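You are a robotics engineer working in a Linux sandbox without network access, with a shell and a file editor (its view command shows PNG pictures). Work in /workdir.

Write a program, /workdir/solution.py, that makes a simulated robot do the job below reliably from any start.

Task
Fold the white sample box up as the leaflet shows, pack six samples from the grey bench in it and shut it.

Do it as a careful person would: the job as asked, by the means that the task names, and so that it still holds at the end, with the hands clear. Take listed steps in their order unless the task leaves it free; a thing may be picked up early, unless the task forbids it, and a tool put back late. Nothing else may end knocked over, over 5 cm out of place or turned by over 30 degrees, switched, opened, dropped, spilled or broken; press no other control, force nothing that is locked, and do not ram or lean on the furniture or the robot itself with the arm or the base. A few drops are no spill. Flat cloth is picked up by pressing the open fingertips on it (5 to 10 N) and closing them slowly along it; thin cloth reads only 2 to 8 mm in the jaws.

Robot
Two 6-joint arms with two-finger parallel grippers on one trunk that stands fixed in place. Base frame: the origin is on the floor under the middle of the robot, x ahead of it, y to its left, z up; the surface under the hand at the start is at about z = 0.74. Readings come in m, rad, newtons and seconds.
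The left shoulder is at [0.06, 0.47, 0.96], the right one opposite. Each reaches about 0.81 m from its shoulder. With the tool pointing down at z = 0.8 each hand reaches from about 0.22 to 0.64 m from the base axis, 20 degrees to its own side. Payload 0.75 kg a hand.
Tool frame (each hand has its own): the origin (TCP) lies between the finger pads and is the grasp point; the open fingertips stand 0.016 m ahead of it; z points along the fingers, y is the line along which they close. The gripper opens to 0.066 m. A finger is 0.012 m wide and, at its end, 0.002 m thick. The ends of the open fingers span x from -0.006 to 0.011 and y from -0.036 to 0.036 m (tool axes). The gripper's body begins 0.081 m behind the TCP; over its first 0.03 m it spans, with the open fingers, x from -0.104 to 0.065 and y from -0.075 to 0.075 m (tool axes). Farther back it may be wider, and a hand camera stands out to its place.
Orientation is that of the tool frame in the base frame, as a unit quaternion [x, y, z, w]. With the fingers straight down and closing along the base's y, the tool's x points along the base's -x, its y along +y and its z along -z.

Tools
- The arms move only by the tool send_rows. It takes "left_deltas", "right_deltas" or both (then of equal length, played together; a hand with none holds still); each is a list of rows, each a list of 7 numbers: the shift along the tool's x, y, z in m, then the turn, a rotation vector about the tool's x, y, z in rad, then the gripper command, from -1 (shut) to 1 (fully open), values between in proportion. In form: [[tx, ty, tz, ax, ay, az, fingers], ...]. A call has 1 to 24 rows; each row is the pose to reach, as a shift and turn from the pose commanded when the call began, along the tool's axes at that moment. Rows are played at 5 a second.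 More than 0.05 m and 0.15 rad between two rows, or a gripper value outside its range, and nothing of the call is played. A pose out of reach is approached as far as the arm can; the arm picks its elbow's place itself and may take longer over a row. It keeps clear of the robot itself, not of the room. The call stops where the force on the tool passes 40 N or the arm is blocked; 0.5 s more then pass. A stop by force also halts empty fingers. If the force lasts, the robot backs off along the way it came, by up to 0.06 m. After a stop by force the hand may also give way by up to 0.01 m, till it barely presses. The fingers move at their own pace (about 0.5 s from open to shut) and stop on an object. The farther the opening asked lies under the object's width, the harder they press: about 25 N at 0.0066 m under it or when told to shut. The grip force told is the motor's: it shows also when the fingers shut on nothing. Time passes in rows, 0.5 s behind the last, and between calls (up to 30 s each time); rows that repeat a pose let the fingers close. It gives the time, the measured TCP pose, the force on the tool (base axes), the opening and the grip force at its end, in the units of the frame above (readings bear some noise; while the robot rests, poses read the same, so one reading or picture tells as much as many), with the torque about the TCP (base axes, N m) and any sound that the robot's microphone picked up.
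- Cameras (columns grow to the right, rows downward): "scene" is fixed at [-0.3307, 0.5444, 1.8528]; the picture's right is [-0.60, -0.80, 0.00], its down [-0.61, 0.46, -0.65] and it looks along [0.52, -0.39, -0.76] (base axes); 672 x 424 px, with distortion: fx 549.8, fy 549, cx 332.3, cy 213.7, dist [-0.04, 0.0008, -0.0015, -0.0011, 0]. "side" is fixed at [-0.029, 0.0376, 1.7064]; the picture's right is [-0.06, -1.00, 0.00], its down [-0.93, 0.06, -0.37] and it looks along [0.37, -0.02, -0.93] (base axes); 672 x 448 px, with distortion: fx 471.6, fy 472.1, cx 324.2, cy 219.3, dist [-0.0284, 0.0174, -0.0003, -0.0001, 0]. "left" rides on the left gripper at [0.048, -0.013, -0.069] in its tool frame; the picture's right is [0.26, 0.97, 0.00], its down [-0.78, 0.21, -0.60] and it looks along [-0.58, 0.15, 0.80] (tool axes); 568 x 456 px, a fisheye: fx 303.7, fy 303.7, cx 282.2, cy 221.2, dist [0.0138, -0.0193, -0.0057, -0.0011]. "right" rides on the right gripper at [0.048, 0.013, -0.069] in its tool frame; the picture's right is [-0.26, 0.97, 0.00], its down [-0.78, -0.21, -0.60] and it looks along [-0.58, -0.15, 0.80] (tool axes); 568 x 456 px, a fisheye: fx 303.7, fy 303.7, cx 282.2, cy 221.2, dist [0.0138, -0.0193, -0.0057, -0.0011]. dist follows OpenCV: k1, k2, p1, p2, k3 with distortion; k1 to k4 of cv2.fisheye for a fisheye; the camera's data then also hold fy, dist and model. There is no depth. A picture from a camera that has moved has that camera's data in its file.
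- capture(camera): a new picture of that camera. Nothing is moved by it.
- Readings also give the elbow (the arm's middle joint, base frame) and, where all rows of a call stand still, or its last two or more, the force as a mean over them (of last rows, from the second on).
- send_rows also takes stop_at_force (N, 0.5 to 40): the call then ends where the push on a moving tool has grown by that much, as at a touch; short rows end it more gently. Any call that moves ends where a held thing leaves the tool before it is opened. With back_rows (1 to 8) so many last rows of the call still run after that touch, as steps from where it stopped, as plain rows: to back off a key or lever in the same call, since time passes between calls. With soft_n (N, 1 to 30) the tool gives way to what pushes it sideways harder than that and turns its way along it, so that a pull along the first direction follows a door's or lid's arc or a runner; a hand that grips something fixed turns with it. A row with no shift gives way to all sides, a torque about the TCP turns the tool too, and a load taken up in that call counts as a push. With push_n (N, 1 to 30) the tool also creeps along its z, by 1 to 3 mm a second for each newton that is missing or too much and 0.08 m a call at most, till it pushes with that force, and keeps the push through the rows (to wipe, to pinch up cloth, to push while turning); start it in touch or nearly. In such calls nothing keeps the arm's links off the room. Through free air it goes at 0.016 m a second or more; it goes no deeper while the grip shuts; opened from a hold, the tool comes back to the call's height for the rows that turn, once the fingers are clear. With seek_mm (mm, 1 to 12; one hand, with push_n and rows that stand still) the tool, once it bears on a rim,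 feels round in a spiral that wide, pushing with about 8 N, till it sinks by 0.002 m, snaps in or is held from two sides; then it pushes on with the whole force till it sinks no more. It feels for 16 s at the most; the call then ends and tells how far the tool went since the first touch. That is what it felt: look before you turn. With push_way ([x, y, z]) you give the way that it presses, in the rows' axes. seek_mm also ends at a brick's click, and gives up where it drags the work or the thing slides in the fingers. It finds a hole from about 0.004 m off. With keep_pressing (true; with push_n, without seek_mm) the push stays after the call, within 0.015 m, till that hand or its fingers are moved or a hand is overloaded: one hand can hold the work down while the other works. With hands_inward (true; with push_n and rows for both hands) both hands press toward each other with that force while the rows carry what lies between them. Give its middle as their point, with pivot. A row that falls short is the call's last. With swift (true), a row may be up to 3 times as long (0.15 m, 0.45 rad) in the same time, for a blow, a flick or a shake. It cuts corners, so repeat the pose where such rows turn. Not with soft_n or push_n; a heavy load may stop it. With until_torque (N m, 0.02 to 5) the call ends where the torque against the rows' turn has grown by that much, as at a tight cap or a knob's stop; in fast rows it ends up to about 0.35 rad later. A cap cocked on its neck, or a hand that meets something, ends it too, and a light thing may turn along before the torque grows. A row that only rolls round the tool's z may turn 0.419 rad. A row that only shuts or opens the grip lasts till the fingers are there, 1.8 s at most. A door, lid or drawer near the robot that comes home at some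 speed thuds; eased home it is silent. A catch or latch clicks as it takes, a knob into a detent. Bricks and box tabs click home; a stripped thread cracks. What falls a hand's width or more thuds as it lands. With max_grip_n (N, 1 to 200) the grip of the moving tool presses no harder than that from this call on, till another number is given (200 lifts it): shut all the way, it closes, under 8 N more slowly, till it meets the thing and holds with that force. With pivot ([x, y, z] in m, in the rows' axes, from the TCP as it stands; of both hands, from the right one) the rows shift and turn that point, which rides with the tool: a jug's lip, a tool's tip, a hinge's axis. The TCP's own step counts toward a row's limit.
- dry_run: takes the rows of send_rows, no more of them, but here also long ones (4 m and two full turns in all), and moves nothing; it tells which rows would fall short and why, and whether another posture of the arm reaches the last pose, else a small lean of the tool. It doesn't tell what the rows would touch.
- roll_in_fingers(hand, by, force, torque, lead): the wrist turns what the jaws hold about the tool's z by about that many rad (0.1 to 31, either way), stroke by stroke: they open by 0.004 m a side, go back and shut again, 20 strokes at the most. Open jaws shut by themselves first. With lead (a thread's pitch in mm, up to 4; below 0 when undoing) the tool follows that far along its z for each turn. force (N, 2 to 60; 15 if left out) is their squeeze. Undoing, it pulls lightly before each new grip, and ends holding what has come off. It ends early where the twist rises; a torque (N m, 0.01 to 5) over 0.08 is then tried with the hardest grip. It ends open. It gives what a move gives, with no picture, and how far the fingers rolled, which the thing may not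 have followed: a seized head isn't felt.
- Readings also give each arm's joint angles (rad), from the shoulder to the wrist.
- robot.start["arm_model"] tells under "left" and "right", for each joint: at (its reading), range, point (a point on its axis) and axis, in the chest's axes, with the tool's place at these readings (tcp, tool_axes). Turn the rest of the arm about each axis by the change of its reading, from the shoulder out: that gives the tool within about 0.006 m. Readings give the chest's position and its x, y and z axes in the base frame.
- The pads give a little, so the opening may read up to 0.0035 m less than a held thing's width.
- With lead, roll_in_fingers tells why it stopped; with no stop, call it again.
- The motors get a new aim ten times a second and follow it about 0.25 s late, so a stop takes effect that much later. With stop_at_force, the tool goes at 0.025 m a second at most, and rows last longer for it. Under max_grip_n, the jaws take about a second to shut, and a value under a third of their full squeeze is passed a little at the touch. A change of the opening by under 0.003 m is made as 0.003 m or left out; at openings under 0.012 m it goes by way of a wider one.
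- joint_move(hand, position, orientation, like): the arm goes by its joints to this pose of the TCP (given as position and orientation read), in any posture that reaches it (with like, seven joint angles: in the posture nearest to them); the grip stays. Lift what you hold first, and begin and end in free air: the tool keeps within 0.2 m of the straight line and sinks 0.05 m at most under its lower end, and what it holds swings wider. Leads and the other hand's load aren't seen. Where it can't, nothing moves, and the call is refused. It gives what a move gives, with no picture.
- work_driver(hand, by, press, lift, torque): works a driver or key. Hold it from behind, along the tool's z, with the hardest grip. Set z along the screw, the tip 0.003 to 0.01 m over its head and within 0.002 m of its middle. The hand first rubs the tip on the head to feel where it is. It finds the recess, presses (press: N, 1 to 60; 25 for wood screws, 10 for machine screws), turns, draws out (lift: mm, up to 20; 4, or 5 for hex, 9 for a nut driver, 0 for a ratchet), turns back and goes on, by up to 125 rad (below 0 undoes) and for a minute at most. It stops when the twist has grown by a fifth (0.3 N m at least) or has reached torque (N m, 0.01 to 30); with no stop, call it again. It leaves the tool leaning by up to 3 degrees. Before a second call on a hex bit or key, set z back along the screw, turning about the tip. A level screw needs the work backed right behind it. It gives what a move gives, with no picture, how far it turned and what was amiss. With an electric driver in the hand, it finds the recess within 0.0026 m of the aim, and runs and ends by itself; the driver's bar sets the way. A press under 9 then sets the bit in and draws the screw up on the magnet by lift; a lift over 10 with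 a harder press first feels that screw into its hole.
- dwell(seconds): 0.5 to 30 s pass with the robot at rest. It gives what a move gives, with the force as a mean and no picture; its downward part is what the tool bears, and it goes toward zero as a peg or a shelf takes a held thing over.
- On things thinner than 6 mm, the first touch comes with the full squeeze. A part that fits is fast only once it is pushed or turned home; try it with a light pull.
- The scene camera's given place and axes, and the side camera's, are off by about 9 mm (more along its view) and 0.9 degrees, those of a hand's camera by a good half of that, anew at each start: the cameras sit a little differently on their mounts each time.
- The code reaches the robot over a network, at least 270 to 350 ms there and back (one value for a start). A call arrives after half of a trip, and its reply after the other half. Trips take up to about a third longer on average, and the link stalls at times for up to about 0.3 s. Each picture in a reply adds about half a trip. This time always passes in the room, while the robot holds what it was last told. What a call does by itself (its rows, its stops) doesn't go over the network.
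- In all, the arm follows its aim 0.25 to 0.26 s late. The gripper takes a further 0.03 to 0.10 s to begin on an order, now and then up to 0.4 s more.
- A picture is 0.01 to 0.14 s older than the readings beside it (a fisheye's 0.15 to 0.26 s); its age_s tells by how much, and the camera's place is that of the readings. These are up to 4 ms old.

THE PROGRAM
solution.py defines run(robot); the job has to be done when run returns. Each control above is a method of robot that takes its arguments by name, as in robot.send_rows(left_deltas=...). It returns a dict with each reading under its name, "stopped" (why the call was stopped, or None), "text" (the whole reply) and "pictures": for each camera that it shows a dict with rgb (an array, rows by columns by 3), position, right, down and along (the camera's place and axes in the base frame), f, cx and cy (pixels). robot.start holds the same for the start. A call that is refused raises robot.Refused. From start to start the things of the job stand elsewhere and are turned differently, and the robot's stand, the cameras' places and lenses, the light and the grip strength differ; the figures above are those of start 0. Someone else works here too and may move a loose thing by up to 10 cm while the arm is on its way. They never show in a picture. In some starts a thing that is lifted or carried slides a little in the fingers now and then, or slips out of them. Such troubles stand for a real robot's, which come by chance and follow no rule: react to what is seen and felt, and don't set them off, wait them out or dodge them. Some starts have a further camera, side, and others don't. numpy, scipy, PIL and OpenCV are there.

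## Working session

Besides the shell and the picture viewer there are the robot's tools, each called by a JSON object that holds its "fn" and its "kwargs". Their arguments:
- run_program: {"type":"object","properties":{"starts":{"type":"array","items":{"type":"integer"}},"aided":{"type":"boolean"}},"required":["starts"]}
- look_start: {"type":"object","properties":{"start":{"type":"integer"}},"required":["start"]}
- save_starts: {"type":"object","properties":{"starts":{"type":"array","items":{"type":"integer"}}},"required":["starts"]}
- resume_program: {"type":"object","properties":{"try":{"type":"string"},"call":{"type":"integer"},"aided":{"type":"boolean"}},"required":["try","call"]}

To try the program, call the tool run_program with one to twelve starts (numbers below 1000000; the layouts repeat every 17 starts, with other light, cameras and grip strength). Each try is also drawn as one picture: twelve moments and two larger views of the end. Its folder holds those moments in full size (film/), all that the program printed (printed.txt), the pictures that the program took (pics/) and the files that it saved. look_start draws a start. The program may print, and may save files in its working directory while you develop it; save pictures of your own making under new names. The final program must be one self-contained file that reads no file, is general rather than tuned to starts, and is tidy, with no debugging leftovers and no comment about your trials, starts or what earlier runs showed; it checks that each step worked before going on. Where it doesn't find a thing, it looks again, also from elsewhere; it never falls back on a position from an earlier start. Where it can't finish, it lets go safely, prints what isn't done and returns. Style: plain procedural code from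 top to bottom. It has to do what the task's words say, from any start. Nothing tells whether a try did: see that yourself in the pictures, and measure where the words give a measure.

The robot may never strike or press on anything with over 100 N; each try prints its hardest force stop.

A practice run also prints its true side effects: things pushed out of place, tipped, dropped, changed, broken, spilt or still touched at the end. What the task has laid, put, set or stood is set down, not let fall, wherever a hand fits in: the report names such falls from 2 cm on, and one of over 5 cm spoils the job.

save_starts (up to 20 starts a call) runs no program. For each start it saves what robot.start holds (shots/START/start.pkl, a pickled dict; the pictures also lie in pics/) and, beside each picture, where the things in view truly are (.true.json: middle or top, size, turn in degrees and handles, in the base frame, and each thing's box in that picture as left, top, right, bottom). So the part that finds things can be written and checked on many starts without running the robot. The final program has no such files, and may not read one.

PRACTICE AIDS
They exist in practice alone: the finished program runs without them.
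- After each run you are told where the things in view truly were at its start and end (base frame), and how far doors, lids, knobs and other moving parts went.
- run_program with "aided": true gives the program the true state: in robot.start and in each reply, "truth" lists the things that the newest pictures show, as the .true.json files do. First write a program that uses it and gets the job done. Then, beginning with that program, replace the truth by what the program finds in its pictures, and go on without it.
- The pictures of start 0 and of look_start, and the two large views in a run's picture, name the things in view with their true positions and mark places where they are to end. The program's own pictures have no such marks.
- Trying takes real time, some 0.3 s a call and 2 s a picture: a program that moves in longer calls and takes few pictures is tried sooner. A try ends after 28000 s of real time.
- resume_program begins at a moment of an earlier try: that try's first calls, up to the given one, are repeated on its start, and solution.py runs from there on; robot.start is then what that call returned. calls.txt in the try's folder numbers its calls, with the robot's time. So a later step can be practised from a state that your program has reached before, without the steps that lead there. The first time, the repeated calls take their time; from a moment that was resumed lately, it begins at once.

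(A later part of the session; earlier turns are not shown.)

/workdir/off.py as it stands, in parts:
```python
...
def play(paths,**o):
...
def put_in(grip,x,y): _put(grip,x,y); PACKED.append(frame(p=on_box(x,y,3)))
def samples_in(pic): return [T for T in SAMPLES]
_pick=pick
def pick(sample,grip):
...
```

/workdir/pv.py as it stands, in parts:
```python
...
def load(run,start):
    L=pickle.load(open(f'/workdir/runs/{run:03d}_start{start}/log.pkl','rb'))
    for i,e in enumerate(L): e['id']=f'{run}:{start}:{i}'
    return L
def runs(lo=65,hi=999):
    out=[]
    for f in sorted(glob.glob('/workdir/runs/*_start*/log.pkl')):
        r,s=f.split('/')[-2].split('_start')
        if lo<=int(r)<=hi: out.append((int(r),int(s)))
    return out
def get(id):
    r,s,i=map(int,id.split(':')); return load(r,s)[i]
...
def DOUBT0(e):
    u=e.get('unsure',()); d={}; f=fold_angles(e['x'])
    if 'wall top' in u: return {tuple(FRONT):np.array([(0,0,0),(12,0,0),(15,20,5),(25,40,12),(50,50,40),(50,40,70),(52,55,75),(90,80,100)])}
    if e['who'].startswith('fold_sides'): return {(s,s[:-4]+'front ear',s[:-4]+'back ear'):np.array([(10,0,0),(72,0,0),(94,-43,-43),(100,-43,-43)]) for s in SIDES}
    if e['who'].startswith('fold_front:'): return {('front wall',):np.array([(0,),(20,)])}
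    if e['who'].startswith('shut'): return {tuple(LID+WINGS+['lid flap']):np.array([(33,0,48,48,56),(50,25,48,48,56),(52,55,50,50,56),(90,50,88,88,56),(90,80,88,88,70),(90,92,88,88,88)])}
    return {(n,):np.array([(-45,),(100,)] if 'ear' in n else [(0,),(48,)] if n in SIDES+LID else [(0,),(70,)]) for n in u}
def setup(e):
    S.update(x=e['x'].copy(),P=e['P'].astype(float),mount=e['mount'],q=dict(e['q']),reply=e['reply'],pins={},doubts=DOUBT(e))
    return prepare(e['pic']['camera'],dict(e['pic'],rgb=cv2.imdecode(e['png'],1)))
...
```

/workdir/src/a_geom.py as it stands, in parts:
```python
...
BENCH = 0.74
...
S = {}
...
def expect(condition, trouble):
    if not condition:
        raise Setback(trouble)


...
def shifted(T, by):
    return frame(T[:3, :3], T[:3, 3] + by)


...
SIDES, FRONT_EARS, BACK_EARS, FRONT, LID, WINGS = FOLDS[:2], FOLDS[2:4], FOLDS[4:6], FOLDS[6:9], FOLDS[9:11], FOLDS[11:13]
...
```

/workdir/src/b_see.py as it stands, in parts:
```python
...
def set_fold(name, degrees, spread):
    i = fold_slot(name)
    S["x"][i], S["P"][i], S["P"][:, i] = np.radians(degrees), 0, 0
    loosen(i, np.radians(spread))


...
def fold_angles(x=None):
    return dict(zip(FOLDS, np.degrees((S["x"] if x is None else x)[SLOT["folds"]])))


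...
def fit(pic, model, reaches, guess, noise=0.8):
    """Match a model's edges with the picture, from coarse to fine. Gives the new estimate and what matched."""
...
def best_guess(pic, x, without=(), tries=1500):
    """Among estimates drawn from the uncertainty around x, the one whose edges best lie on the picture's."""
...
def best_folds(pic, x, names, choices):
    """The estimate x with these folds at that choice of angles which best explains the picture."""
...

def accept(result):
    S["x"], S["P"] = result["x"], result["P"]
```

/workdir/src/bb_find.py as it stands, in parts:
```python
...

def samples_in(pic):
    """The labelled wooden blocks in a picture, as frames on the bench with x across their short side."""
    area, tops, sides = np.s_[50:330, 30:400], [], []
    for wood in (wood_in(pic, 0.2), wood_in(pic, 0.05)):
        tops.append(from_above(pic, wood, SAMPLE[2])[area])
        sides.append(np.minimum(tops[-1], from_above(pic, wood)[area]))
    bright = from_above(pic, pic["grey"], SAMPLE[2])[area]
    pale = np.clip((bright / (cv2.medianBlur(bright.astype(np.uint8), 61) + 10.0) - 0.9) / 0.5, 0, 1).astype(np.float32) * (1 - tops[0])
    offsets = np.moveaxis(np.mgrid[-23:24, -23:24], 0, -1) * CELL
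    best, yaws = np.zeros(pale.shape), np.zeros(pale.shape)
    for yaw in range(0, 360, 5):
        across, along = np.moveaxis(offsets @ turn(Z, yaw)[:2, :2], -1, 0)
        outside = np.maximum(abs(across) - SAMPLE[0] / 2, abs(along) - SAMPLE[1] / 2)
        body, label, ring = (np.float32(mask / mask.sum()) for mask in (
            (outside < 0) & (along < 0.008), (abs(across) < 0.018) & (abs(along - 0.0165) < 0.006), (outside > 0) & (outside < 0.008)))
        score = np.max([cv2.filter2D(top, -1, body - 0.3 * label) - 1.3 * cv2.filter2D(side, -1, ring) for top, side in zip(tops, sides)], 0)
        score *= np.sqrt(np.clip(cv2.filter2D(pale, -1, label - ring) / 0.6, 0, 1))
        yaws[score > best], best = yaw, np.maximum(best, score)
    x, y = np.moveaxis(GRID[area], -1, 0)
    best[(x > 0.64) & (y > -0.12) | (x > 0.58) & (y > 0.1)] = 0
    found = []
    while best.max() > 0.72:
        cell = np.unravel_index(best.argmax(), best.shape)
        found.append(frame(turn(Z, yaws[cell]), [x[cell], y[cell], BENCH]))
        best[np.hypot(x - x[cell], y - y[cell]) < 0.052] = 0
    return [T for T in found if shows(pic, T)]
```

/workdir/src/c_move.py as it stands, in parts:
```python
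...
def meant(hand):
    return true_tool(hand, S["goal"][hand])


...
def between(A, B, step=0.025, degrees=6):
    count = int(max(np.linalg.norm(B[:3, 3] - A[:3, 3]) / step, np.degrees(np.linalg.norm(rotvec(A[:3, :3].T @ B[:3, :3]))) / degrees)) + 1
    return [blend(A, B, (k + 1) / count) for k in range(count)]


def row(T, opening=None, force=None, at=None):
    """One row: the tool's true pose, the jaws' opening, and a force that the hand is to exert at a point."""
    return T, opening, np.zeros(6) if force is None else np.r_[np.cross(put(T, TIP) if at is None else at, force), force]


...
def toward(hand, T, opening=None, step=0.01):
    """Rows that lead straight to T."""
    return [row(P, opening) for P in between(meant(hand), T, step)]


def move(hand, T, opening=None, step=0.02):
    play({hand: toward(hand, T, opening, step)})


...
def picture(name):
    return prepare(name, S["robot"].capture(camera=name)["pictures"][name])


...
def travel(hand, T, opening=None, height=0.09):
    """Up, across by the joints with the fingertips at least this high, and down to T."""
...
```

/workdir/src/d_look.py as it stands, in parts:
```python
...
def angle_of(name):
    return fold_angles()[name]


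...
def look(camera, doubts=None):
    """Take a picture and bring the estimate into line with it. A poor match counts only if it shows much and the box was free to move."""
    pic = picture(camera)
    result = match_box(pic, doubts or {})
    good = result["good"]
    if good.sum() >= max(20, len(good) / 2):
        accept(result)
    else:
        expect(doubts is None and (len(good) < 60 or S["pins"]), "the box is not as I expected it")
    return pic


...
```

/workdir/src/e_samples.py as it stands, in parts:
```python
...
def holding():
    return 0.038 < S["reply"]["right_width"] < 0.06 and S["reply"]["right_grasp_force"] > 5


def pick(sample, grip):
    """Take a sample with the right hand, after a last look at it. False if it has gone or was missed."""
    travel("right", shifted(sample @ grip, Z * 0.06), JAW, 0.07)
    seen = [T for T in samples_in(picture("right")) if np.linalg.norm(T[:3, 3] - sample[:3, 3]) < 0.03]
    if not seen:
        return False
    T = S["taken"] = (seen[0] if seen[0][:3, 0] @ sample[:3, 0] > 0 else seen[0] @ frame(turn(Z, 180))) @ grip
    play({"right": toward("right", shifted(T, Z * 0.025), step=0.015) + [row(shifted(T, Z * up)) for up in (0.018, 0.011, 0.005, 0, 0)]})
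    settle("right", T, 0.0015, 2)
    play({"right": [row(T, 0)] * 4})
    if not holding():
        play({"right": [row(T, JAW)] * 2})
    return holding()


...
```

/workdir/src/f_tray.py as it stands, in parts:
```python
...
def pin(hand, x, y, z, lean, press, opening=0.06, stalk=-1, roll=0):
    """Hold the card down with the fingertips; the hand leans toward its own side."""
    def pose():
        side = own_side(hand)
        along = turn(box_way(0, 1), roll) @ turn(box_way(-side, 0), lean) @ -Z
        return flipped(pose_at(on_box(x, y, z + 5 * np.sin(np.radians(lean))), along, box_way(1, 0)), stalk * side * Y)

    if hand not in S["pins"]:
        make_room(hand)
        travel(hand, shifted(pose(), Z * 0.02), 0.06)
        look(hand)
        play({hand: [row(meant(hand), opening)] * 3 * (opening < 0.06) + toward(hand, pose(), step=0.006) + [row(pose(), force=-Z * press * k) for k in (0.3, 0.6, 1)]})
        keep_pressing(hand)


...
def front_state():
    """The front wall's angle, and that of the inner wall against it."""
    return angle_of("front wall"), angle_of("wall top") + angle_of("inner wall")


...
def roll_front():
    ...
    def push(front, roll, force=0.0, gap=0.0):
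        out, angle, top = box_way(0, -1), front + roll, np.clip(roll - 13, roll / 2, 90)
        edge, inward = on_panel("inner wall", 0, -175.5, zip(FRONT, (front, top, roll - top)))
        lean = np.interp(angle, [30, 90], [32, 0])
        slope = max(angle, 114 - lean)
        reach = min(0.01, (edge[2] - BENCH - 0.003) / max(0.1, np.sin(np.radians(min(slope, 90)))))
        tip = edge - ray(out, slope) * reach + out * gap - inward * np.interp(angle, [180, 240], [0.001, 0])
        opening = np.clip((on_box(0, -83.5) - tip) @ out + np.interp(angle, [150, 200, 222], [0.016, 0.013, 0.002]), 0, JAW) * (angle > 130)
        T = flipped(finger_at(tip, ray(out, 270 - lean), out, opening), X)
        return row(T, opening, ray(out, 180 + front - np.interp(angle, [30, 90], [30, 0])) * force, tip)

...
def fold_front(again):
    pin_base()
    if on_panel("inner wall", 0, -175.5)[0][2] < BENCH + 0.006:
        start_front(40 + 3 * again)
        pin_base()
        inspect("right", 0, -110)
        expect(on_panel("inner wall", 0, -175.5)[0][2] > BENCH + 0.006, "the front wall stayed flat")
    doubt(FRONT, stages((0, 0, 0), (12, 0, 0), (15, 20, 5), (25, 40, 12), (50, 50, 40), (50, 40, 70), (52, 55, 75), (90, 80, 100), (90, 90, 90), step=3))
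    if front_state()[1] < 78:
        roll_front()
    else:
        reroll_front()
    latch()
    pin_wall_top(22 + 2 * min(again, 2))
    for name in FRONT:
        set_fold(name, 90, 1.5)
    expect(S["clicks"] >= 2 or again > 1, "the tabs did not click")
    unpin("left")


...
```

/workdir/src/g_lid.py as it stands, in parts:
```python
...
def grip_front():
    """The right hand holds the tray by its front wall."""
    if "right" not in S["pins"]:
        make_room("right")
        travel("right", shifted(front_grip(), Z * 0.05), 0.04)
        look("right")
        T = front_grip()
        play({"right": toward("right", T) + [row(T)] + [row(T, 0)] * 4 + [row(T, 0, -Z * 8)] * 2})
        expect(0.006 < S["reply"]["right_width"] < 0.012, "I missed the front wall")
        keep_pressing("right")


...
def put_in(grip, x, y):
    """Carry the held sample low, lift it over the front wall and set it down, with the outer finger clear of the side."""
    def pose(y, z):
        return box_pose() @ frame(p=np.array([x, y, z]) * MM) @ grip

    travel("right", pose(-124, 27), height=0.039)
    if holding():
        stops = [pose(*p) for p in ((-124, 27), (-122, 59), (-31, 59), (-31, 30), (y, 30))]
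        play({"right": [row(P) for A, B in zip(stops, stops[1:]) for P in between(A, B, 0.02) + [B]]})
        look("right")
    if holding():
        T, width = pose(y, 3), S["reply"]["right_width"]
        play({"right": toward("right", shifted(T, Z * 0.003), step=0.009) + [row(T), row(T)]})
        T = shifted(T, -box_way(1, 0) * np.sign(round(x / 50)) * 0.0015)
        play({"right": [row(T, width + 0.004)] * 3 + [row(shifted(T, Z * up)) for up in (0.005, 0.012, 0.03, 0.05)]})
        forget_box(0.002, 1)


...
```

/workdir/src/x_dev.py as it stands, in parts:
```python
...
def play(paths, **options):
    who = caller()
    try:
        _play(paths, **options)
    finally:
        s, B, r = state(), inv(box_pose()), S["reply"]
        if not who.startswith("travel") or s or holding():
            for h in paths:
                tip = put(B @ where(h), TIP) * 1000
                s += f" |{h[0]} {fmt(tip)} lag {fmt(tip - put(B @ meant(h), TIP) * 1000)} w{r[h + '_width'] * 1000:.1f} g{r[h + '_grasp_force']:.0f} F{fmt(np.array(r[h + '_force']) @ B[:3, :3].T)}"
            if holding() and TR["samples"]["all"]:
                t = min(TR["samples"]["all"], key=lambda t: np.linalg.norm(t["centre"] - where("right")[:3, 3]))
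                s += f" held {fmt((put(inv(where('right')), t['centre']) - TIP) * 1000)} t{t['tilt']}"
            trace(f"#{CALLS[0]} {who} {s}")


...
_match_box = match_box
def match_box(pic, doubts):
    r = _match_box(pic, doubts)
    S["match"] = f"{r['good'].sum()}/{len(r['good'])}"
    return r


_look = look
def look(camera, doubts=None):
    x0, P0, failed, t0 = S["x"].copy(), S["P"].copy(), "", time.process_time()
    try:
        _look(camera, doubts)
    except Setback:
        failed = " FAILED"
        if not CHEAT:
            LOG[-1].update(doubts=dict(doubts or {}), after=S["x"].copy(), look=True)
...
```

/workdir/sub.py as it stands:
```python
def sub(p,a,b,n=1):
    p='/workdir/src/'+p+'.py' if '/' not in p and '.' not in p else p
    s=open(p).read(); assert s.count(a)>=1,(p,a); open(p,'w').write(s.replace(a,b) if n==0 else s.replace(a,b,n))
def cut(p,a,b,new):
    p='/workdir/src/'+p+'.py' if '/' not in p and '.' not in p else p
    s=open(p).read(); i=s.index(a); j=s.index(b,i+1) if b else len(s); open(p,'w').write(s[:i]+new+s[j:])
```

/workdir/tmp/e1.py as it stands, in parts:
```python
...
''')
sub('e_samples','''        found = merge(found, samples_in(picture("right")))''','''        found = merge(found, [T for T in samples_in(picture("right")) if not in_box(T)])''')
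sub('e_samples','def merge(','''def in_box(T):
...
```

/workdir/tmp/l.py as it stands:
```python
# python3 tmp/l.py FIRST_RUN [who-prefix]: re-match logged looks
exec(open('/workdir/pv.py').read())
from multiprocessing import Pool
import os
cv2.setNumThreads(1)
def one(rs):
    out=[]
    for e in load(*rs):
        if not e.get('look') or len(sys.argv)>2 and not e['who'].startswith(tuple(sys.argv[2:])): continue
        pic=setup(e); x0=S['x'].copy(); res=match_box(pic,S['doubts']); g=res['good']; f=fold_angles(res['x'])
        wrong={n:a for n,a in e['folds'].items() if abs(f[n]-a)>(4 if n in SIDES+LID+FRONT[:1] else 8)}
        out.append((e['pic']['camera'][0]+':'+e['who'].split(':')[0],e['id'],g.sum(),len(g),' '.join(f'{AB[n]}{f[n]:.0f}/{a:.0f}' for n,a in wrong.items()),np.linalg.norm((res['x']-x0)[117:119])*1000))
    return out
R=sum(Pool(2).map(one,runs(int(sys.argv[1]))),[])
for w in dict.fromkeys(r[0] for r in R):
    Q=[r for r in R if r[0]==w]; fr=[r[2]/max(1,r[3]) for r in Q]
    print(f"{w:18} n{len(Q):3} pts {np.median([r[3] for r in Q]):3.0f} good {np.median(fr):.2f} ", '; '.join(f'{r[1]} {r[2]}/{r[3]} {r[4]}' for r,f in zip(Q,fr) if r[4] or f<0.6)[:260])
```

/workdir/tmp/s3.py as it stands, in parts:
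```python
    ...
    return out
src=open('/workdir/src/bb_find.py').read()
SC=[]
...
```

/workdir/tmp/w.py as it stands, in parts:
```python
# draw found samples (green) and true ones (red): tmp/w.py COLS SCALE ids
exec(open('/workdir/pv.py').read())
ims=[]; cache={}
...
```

```bash
cd /workdir; python3 tmp/l.py 70 > tmp/l0.txt; python3 - <<'E'
from sub import *
cut('b_see','def match_box','def accept','''def match_box(pic, doubts):
    """The estimate brought into line with a picture. The doubts tell what other angles some folds may have, {names: choices}."""
    results = [fit(pic, box_edges, (8, 5, 3, 3), best_guess(pic, S["x"]))]
    if doubts:
        x = best_guess(pic, S["x"], sum(doubts, ()))
        for names, choices in doubts.items():
            x = best_folds(pic, x, names, choices)
            for name in names:
                set_fold(name, fold_angles(x)[name], 4)
        results.append(fit(pic, box_edges, (8, 5, 3, 3), best_guess(pic, x)))
    return max(results, key=lambda result: (result["good"] - 0.35).sum())


''')
E
python3 tmp/l.py 70 > tmp/l1.txt; cat tmp/l0.txt | cut -c1-220; echo; diff tmp/l0.txt tmp/l1.txt | grep '^>' | cut -c1-220
```

```text
Still running in the background as job /tmp/bash_jobs.1000/68aa714dfad5 (pid 11805).
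```

```bash
cd /workdir; J=/tmp/bash_jobs.1000/68aa714dfad5; cat $J/rc 2>/dev/null; cat $J/stdout | cut -c1-220; cat $J/stderr | tail -5; ps aux | grep "tmp/l.py" | head -5; grep -n -A14 "^def match_box" src/b_see.py
```

```text
0
l:survey           n 48 pts 152 good 0.95  70:0:4 55/144 
r:survey           n 36 pts 176 good 0.96  
l:shift_box        n 38 pts 180 good 0.96  
r:pin              n 35 pts 119 good 0.83  71:15:42 81/133 ls84/92; 71:15:47 71/119 ls85/92
l:rub_up           n  9 pts 125 good 0.90  
l:start_sides      n 18 pts 155 good 0.94  
l:pin              n 29 pts  57 good 0.92  71:10:57 14/58 ls88/84; 71:10:61 18/60 fw29/13 ls88/84; 71:15:46 40/58 ls85/90
r:rub_up           n  9 pts 145 good 0.94  
l:press_over       n 18 pts 116 good 0.92  
l:fold_sides       n  9 pts 211 good 0.90  
r:sweep_ear        n 18 pts 170 good 0.88  
r:fold_front_ears  n  9 pts 198 good 0.88  
l:start_front      n 10 pts 129 good 0.86  71:15:43 74/127 ls84/92; 71:15:48 68/128 ls85/92
r:fold_front       n  8 pts 205 good 0.80  
r:roll_front       n  9 pts  91 good 0.88  71:10:54 60/80 fw12/8; 71:10:58 65/88 fw34/19 wt49/91 iw38/2 ls88/84
l:sweep_ear        n 14 pts 130 good 0.89  
l:fold_back_ears   n  7 pts 194 good 0.93  
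r:grip_front       n  8 pts  74 good 0.98  
l:inspect_lid      n 28 pts 268 good 0.81  
l:bend_in_air      n 21 pts 273 good 0.80  
r:pack             n 89 pts 186 good 0.89  
r:put_in           n 44 pts  76 good 0.90  71:11:62 7/89 
l:lean_lid         n  7 pts 141 good 0.92  70:0:75 147/269 llw116/48; 70:6:83 119/210 llw115/48
r:wings_in         n 14 pts 136 good 0.84  71:12:82 134/144 bw85/91
r:shut             n  8 pts 195 good 0.89  70:0:78 167/182 lf79/88
l:run              n  6 pts 242 good 0.97  
l:find_box         n 10 pts 258 good 0.97  71:10:56 186/284 iw41/2 ls88/84; 71:10:60 169/256 iw26/1 ls88/84; 71:15:45 177/211 ls84/90
r:find_box         n  4 pts 272 good 0.86  71:11:64 41/213 

> r:shut             n  8 pts 210 good 0.90  
agent    11859  0.0  0.0   4324  2656 ?        S    16:57   0:00 grep tmp/l.py
252:def match_box(pic, doubts):
253-    """The estimate brought into line with a picture. The doubts tell what other angles some folds may have, {names: choices}."""
254-    results = [fit(pic, box_edges, (8, 5, 3, 3), best_guess(pic, S["x"]))]
255-    if doubts:
256-        x = best_guess(pic, S["x"], sum(doubts, ()))
257-        for names, choices in doubts.items():
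258-            x = best_folds(pic, x, names, choices)
259-            for name in names:
260-                set_fold(name, fold_angles(x)[name], 4)
261-        results.append(fit(pic, box_edges, (8, 5, 3, 3), best_guess(pic, x)))
262-    return max(results, key=lambda result: (result["good"] - 0.35).sum())
263-
264-
265-def accept(result):
266-    S["x"], S["P"] = result["x"], result["P"]
```

```bash
cd /workdir; cat > tmp/f.py <<'E'
exec(open('/workdir/pv.py').read())
cv2.setNumThreads(1)
def edge(f): 
    a=np.radians(np.cumsum([f[n] for n in FRONT])); return (np.sin(a)*[45,7,42]).sum()
for rs in runs(70):
    for e in load(*rs):
        if not e['who'].startswith(('roll_front','fold_front:')): continue
        s=f"{e['id']} {e['who'][:10]} true {[round(e['folds'].get(n,-99)) for n in FRONT]} z{edge(e['folds']):.1f}"
        for k in range(2):
            pic=setup(e); d=dict(S['doubts'])
            if k: d[('front wall',)]=[[angle_of('front wall')+a] for a in range(-9,10)]
            r=match_box(pic,d); f=fold_angles(r['x'])
            s+=f" | {[round(f[n]) for n in FRONT]} z{edge(f):.1f} {r['good'].sum()}/{len(r['good'])}"
        print(s)
E
timeout 500 python3 tmp/f.py; python3 - <<'E'
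exec(open('/workdir/pv.py').read())
src=open('/workdir/src/bb_find.py').read()
exec(src[src.index('def samples_in'):].replace('> 0.72','> 0.25').replace('        found.append','        print(round(best.max(),2),round(x[cell],3),round(y[cell],3),yaws[cell]);found.append'))
L=load(71,4)
for i in (79,89): samples_in(setup(L[i])); print([ (t['centre'],t['yaw']) for t in L[i]['samples']][2])
E
```

```text
0.92 0.346 -0.378 0.0
0.71 0.29 -0.104 85.0
0.67 0.242 -0.416 0.0
0.64 0.392 -0.224 335.0
0.62 0.294 -0.156 180.0
0.46 0.338 -0.124 270.0
0.43 0.524 -0.35 280.0
0.36 0.298 -0.466 235.0
0.35 0.382 -0.444 225.0
0.27 0.384 -0.342 300.0
0.26 0.186 -0.25 140.0
([0.39, -0.228, 0.749], 157.0)
0.93 0.346 -0.378 0.0
0.71 0.29 -0.104 85.0
0.68 0.242 -0.416 0.0
0.61 0.294 -0.156 180.0
0.61 0.394 -0.226 340.0
0.46 0.338 -0.124 270.0
0.42 0.524 -0.35 280.0
0.36 0.298 -0.466 235.0
0.34 0.38 -0.444 225.0
0.3 0.186 -0.252 140.0
0.28 0.382 -0.34 260.0
0.26 0.294 -0.414 5.0
([0.39, -0.228, 0.749], 157.0)Traceback (most recent call last):
  File "/workdir/tmp/f.py", line 8, in <module>
    s=f"{e['id']} {e['who'][:10]} true {[round(e['folds'].get(n,-99)) for n in FRONT]} z{edge(e['folds']):.1f}"
                                                                                         ~~~~^^^^^^^^^^^^
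  File "/workdir/tmp/f.py", line 4, in edge
    a=np.radians(np.cumsum([f[n] for n in FRONT])); return (np.sin(a)*[45,7,42]).sum()
                            ~^^^
KeyError: 'front wall'
```

```bash
cd /workdir; sed -i 's/\[f\[n\] for n in FRONT\]))/[f.get(n,0) for n in FRONT]))/' tmp/f.py; timeout 500 python3 tmp/f.py
```

```text
70:0:42 fold_front true [-99, -99, -99] z0.0 | [11, 0, 0] z18.7 175/225 | [12, 0, 0] z18.8 175/225
70:0:43 roll_front true [11, 0, 0] z18.3 | [11, 0, 0] z17.9 92/105 | [10, 0, 0] z16.4 94/106
70:1:41 fold_front true [-99, -99, -99] z0.0 | [10, 0, 0] z16.5 168/204 | [10, 0, 0] z16.3 169/205
70:1:42 roll_front true [8, 0, 0] z13.2 | [8, 0, 0] z13.1 78/86 | [7, 0, 0] z11.5 80/86
70:6:50 fold_front true [-99, -99, -99] z0.0 | [12, 0, 0] z18.9 170/205 | [11, 0, 0] z17.9 168/205
70:6:51 roll_front true [11, 0, 0] z17.8 | [11, 0, 0] z17.7 72/91 | [8, 0, 0] z13.4 73/88
71:10:53 fold_front true [-99, -99, -99] z0.0 | [8, 0, 0] z12.8 164/208 | [8, 0, 0] z12.8 164/208
71:10:54 roll_front true [8, 0, 0] z12.8 | [12, 0, 0] z20.1 60/80 | [4, 0, 0] z7.4 72/82
71:10:58 roll_front true [19, 91, 2] z60.0 | [34, 49, 38] z67.9 65/88 | [34, 46, 32] z71.0 72/87
71:11:43 fold_front true [12, -99, -99] z19.1 | [12, 0, 0] z19.4 154/203 | [12, 0, 0] z19.4 154/203
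71:11:44 roll_front true [12, 0, 0] z19.1 | [12, 0, 0] z19.1 100/110 | [12, 0, 0] z19.1 100/110
71:12:47 fold_front true [-99, -99, -99] z0.0 | [11, 0, 0] z18.6 163/214 | [11, 0, 0] z18.8 163/214
71:12:48 roll_front true [11, 0, 0] z17.5 | [10, 0, 0] z16.6 88/99 | [10, 0, 0] z16.6 88/99
71:3:46 fold_front true [-99, -99, 0] z0.0 | [14, 0, 0] z22.6 163/195 | [14, 0, 0] z22.6 163/195
71:3:47 roll_front true [14, 0, 0] z22.1 | [13, 0, 0] z21.2 86/96 | [13, 0, 0] z21.2 86/96
71:4:47 fold_front true [-99, -99, -99] z0.0 | [9, 0, 0] z15.1 167/205 | [9, 0, 0] z15.1 167/205
71:4:48 roll_front true [8, 0, 0] z13.1 | [7, 0, 0] z12.3 74/91 | [7, 0, 0] z12.3 74/91
```

```bash
cd /workdir; python3 - <<'E'
from sub import *
sub('bb_find','def samples_in(pic):\n    """The labelled wooden blocks in a picture, as frames on the bench with x across their short side."""','def samples_in(pic, least=0.72):\n    """The labelled wooden blocks in a picture, best match first, as frames on the bench with x across their short side."""')
sub('bb_find','while best.max() > 0.72:','while best.max() > least:')
sub('e_samples','samples_in(picture("right")) if np','samples_in(picture("right"), 0.5) if np')
sub('d_look','''A poor match counts only if it shows much and the box was free to move."""''','''A very poor match counts only if it shows much and the box was free to move."""''')
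sub('d_look','expect(doubts is None and (len(good) < 60 or S["pins"]),','expect(doubts is None and (len(good) < 60 or good.mean() > 0.25 or S["pins"]),')
sub('f_tray','travel(hand, shifted(pose(), Z * 0.02), 0.06)','travel(hand, shifted(pose(), Z * (0.02 if opening else 0.05)), 0.06)')
sub('f_tray','''        play({hand: [row(meant(hand), opening)] * 3 * (opening < 0.06) + toward(hand, pose(), step=0.006) + [row(pose(), force=-Z * press * k) for k in (0.3, 0.6, 1)]})''',
'''        rows = [row(meant(hand), opening)] * 3 * (not opening) + toward(hand, pose(), step=0.007)
        play({hand: rows + [row(pose(), force=-Z * press * k) for k in (0.3, 0.6, 1)]})''')
sub('f_tray','reach = min(0.01, (edge[2] - BENCH - 0.003) /','reach = min(np.interp(angle, [180, 225], [0.013, 0.01]), (edge[2] - BENCH - 0.0025) /')
sub('f_tray','''    look("right")
    first = front_state()''','''    look("right", {("front wall",): angle_of("front wall") + np.arange(-8, 9)})
    first = front_state()''')
sub('f_tray','(12, 0, 0), (15, 20, 5), (25, 40, 12), (50, 50, 40),','(12, 0, 0), (12, 92, 2), (21, 92, 2), (15, 20, 5), (25, 40, 12), (50, 50, 40),')
sub('f_tray','if front_state()[1] < 78:','if sum(front_state()) < 130:')
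cut('g_lid','    travel("right", pose(-124, 27), height=0.039)','    if holding():\n        T, width','''    def carry(*stops):
        play({"right": [row(P) for A, B in zip((meant("right"),) + stops, stops) for P in between(A, B, 0.02) + [B]]})
        return holding()

    if carry(shifted(meant("right"), Z * 0.027), pose(-126, 27)) and carry(pose(-122, 59), pose(-31, 59), pose(-31, 30), pose(y, 30)):
        look("right")
''')
sub('x_dev','            for h in paths:\n','            for h in list(paths) + list(S["pins"]) * who.startswith(("start_front", "rub_up")):\n')
E
sed -n '/^def put_in/,/^def free_slots/p' src/g_lid.py; cat build.sh; cat exp_empty.py
```

```text
def put_in(grip, x, y):
    """Carry the held sample low, lift it over the front wall and set it down, with the outer finger clear of the side."""
    def pose(y, z):
        return box_pose() @ frame(p=np.array([x, y, z]) * MM) @ grip

    def carry(*stops):
        play({"right": [row(P) for A, B in zip((meant("right"),) + stops, stops) for P in between(A, B, 0.02) + [B]]})
        return holding()

    if carry(shifted(meant("right"), Z * 0.027), pose(-126, 27)) and carry(pose(-122, 59), pose(-31, 59), pose(-31, 30), pose(y, 30)):
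        look("right")
    if holding():
        T, width = pose(y, 3), S["reply"]["right_width"]
        play({"right": toward("right", shifted(T, Z * 0.003), step=0.009) + [row(T), row(T)]})
        T = shifted(T, -box_way(1, 0) * np.sign(round(x / 50)) * 0.0015)
        play({"right": [row(T, width + 0.004)] * 3 + [row(shifted(T, Z * up)) for up in (0.005, 0.012, 0.03, 0.05)]})
        forget_box(0.002, 1)


def free_slots(pic):
#!/bin/bash
cd /workdir; cat src/[a-w]*_*.py src/x_dev.py ${1:-exp.py} > solution.py; python3 -m py_compile solution.py
```

```bash
cd /workdir; ./build.sh exp_empty.py; timeout 400 python3 off.py 10,15 2>&1 | tail -12
```

```text
Traceback (most recent call last):
  File "/workdir/off.py", line 91, in <module>
    try: step(0)
         ~~~~^^^
  File "<string>", line 1063, in clear_bench
  File "/workdir/off.py", line 76, in park
    p=_park(*a)
  File "<string>", line 1043, in park
  File "/workdir/off.py", line 73, in pick
    r=_pick(sample,grip); SAMPLES[:]=[T for T in SAMPLES if np.linalg.norm(T[:3,3]-sample[:3,3])>0.03]; return r
  File "<string>", line 1017, in pick
TypeError: samples_in() takes 1 positional argument but 2 were given
```

```bash
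cd /workdir; grep -n "samples_in" off.py | cut -c1-160; sed -i 's/def samples_in(pic)/def samples_in(pic,least=0)/; s/samples_in=lambda pic:/samples_in=lambda pic,least=0:/' off.py; timeout 500 python3 off.py 10,15 2>&1 | tail -12 | cut -c1-200; ./build.sh exp_empty.py
```

```text
70:def samples_in(pic): return [T for T in SAMPLES]
   let_go:5<start_front:17 box 8l
10 fold_front 603s
10 fold_back_ears 644s
10 raise_lid 680s
   bend_in_air:10<bend_lid_flaps:7 easel -1l
10 bend_lid_flaps 749s
Traceback (most recent call last):
  File "/workdir/off.py", line 91, in <module>
    try: step(0)
         ~~~~^^^
  File "<string>", line 1538, in pack
KeyError: 'samples'
```

```bash
cd /workdir; sed -n 60,100p off.py | cut -c1-220; timeout 500 python3 off.py 10 start_sides 2>&1 | tail -8 | cut -c1-200
```

```text
_fb=find_box
def find_box():
    S["lost"]=False; _fb()
fit=accept=prepare=lambda *a,**k:None
PACKED=[]
def free_slots(pic): return list(SLOTS[len(PACKED):])
shows=lambda *a:True
hidden_=0
_put=put_in
def put_in(grip,x,y): _put(grip,x,y); PACKED.append(frame(p=on_box(x,y,3)))
def samples_in(pic,least=0): return [T for T in SAMPLES]
_pick=pick
def pick(sample,grip):
    r=_pick(sample,grip); SAMPLES[:]=[T for T in SAMPLES if np.linalg.norm(T[:3,3]-sample[:3,3])>0.03]; return r
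_park=park
def park(*a):
    p=_park(*a)
    if p is not None: SAMPLES.append(p)
    return p
if __name__=='__main__':
  for n in map(int,sys.argv[1].split(',')):
    r=Fake(n); begin(r); S['w0']=0.009
    for h in HANDS: S['aim'][h]=told(h,S['q'][h])
    T={}; SAMPLES=[]; PACKED.clear()
    for f in glob.glob(f'/workdir/shots/{n}/pics/*.true.json'):
        t=json.load(open(f)); t=t if isinstance(t,list) else t['things']
        T.update({x['name']:x for x in t}); SAMPLES=merge(SAMPLES,[frame(turn(Z,x['yaw']),[*x['centre'][:2],BENCH]) for x in t if x['name']=='sample'])
    b=T['white sample box']; set_box(frame(turn(Z,b['yaw']),b['centre']),0,0)
    for _,step in STEPS:
        if step.__name__==(sys.argv+[None])[2]: break
        if step.__name__=='clear_bench' and len(SAMPLES)<6: continue
        try: step(0)
        except Setback as e: print('  SETBACK',e)
        print(n,step.__name__,f'{r.t:.0f}s')
        if len(sys.argv)>3: stand_back(); find_box()
    else: stand_back()
   slide:14<park:4 pitch 0.20r
   slide:14<park:4 pitch 0.20r
   slide:14<park:4 pitch 0.20r
   slide:14<park:4 pitch 0.20r
   slide:14<park:4 pitch 0.20r
   slide:14<park:4 pitch 0.20r
  SETBACK the samples could not be put aside
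10 clear_bench 283s
```

```bash
cd /workdir; timeout 550 python3 off.py 7 2>&1 | tail -22 | cut -c1-160; ./build.sh exp_empty.py
```

```text
7 survey 30s
7 clear_bench 120s
7 start_sides 221s
   press_over:17<fold_sides:4 slack 0.05l2
   travel:14<press_over:12 hands 20
7 fold_sides 292s
7 fold_front_ears 353s
   start_front:10<fold_front:3 box 8l
   start_front:15<fold_front:3 box 8l
   start_front:16<fold_front:3 box 8l
   let_go:5<start_front:17 box 8l
7 fold_front 427s
7 fold_back_ears 467s
7 raise_lid 503s
   bend_in_air:10<bend_lid_flaps:7 easel -1l
7 bend_lid_flaps 573s
7 pack 692s
   lean_lid:5<shut:6 box 10l
7 shut 788s
```

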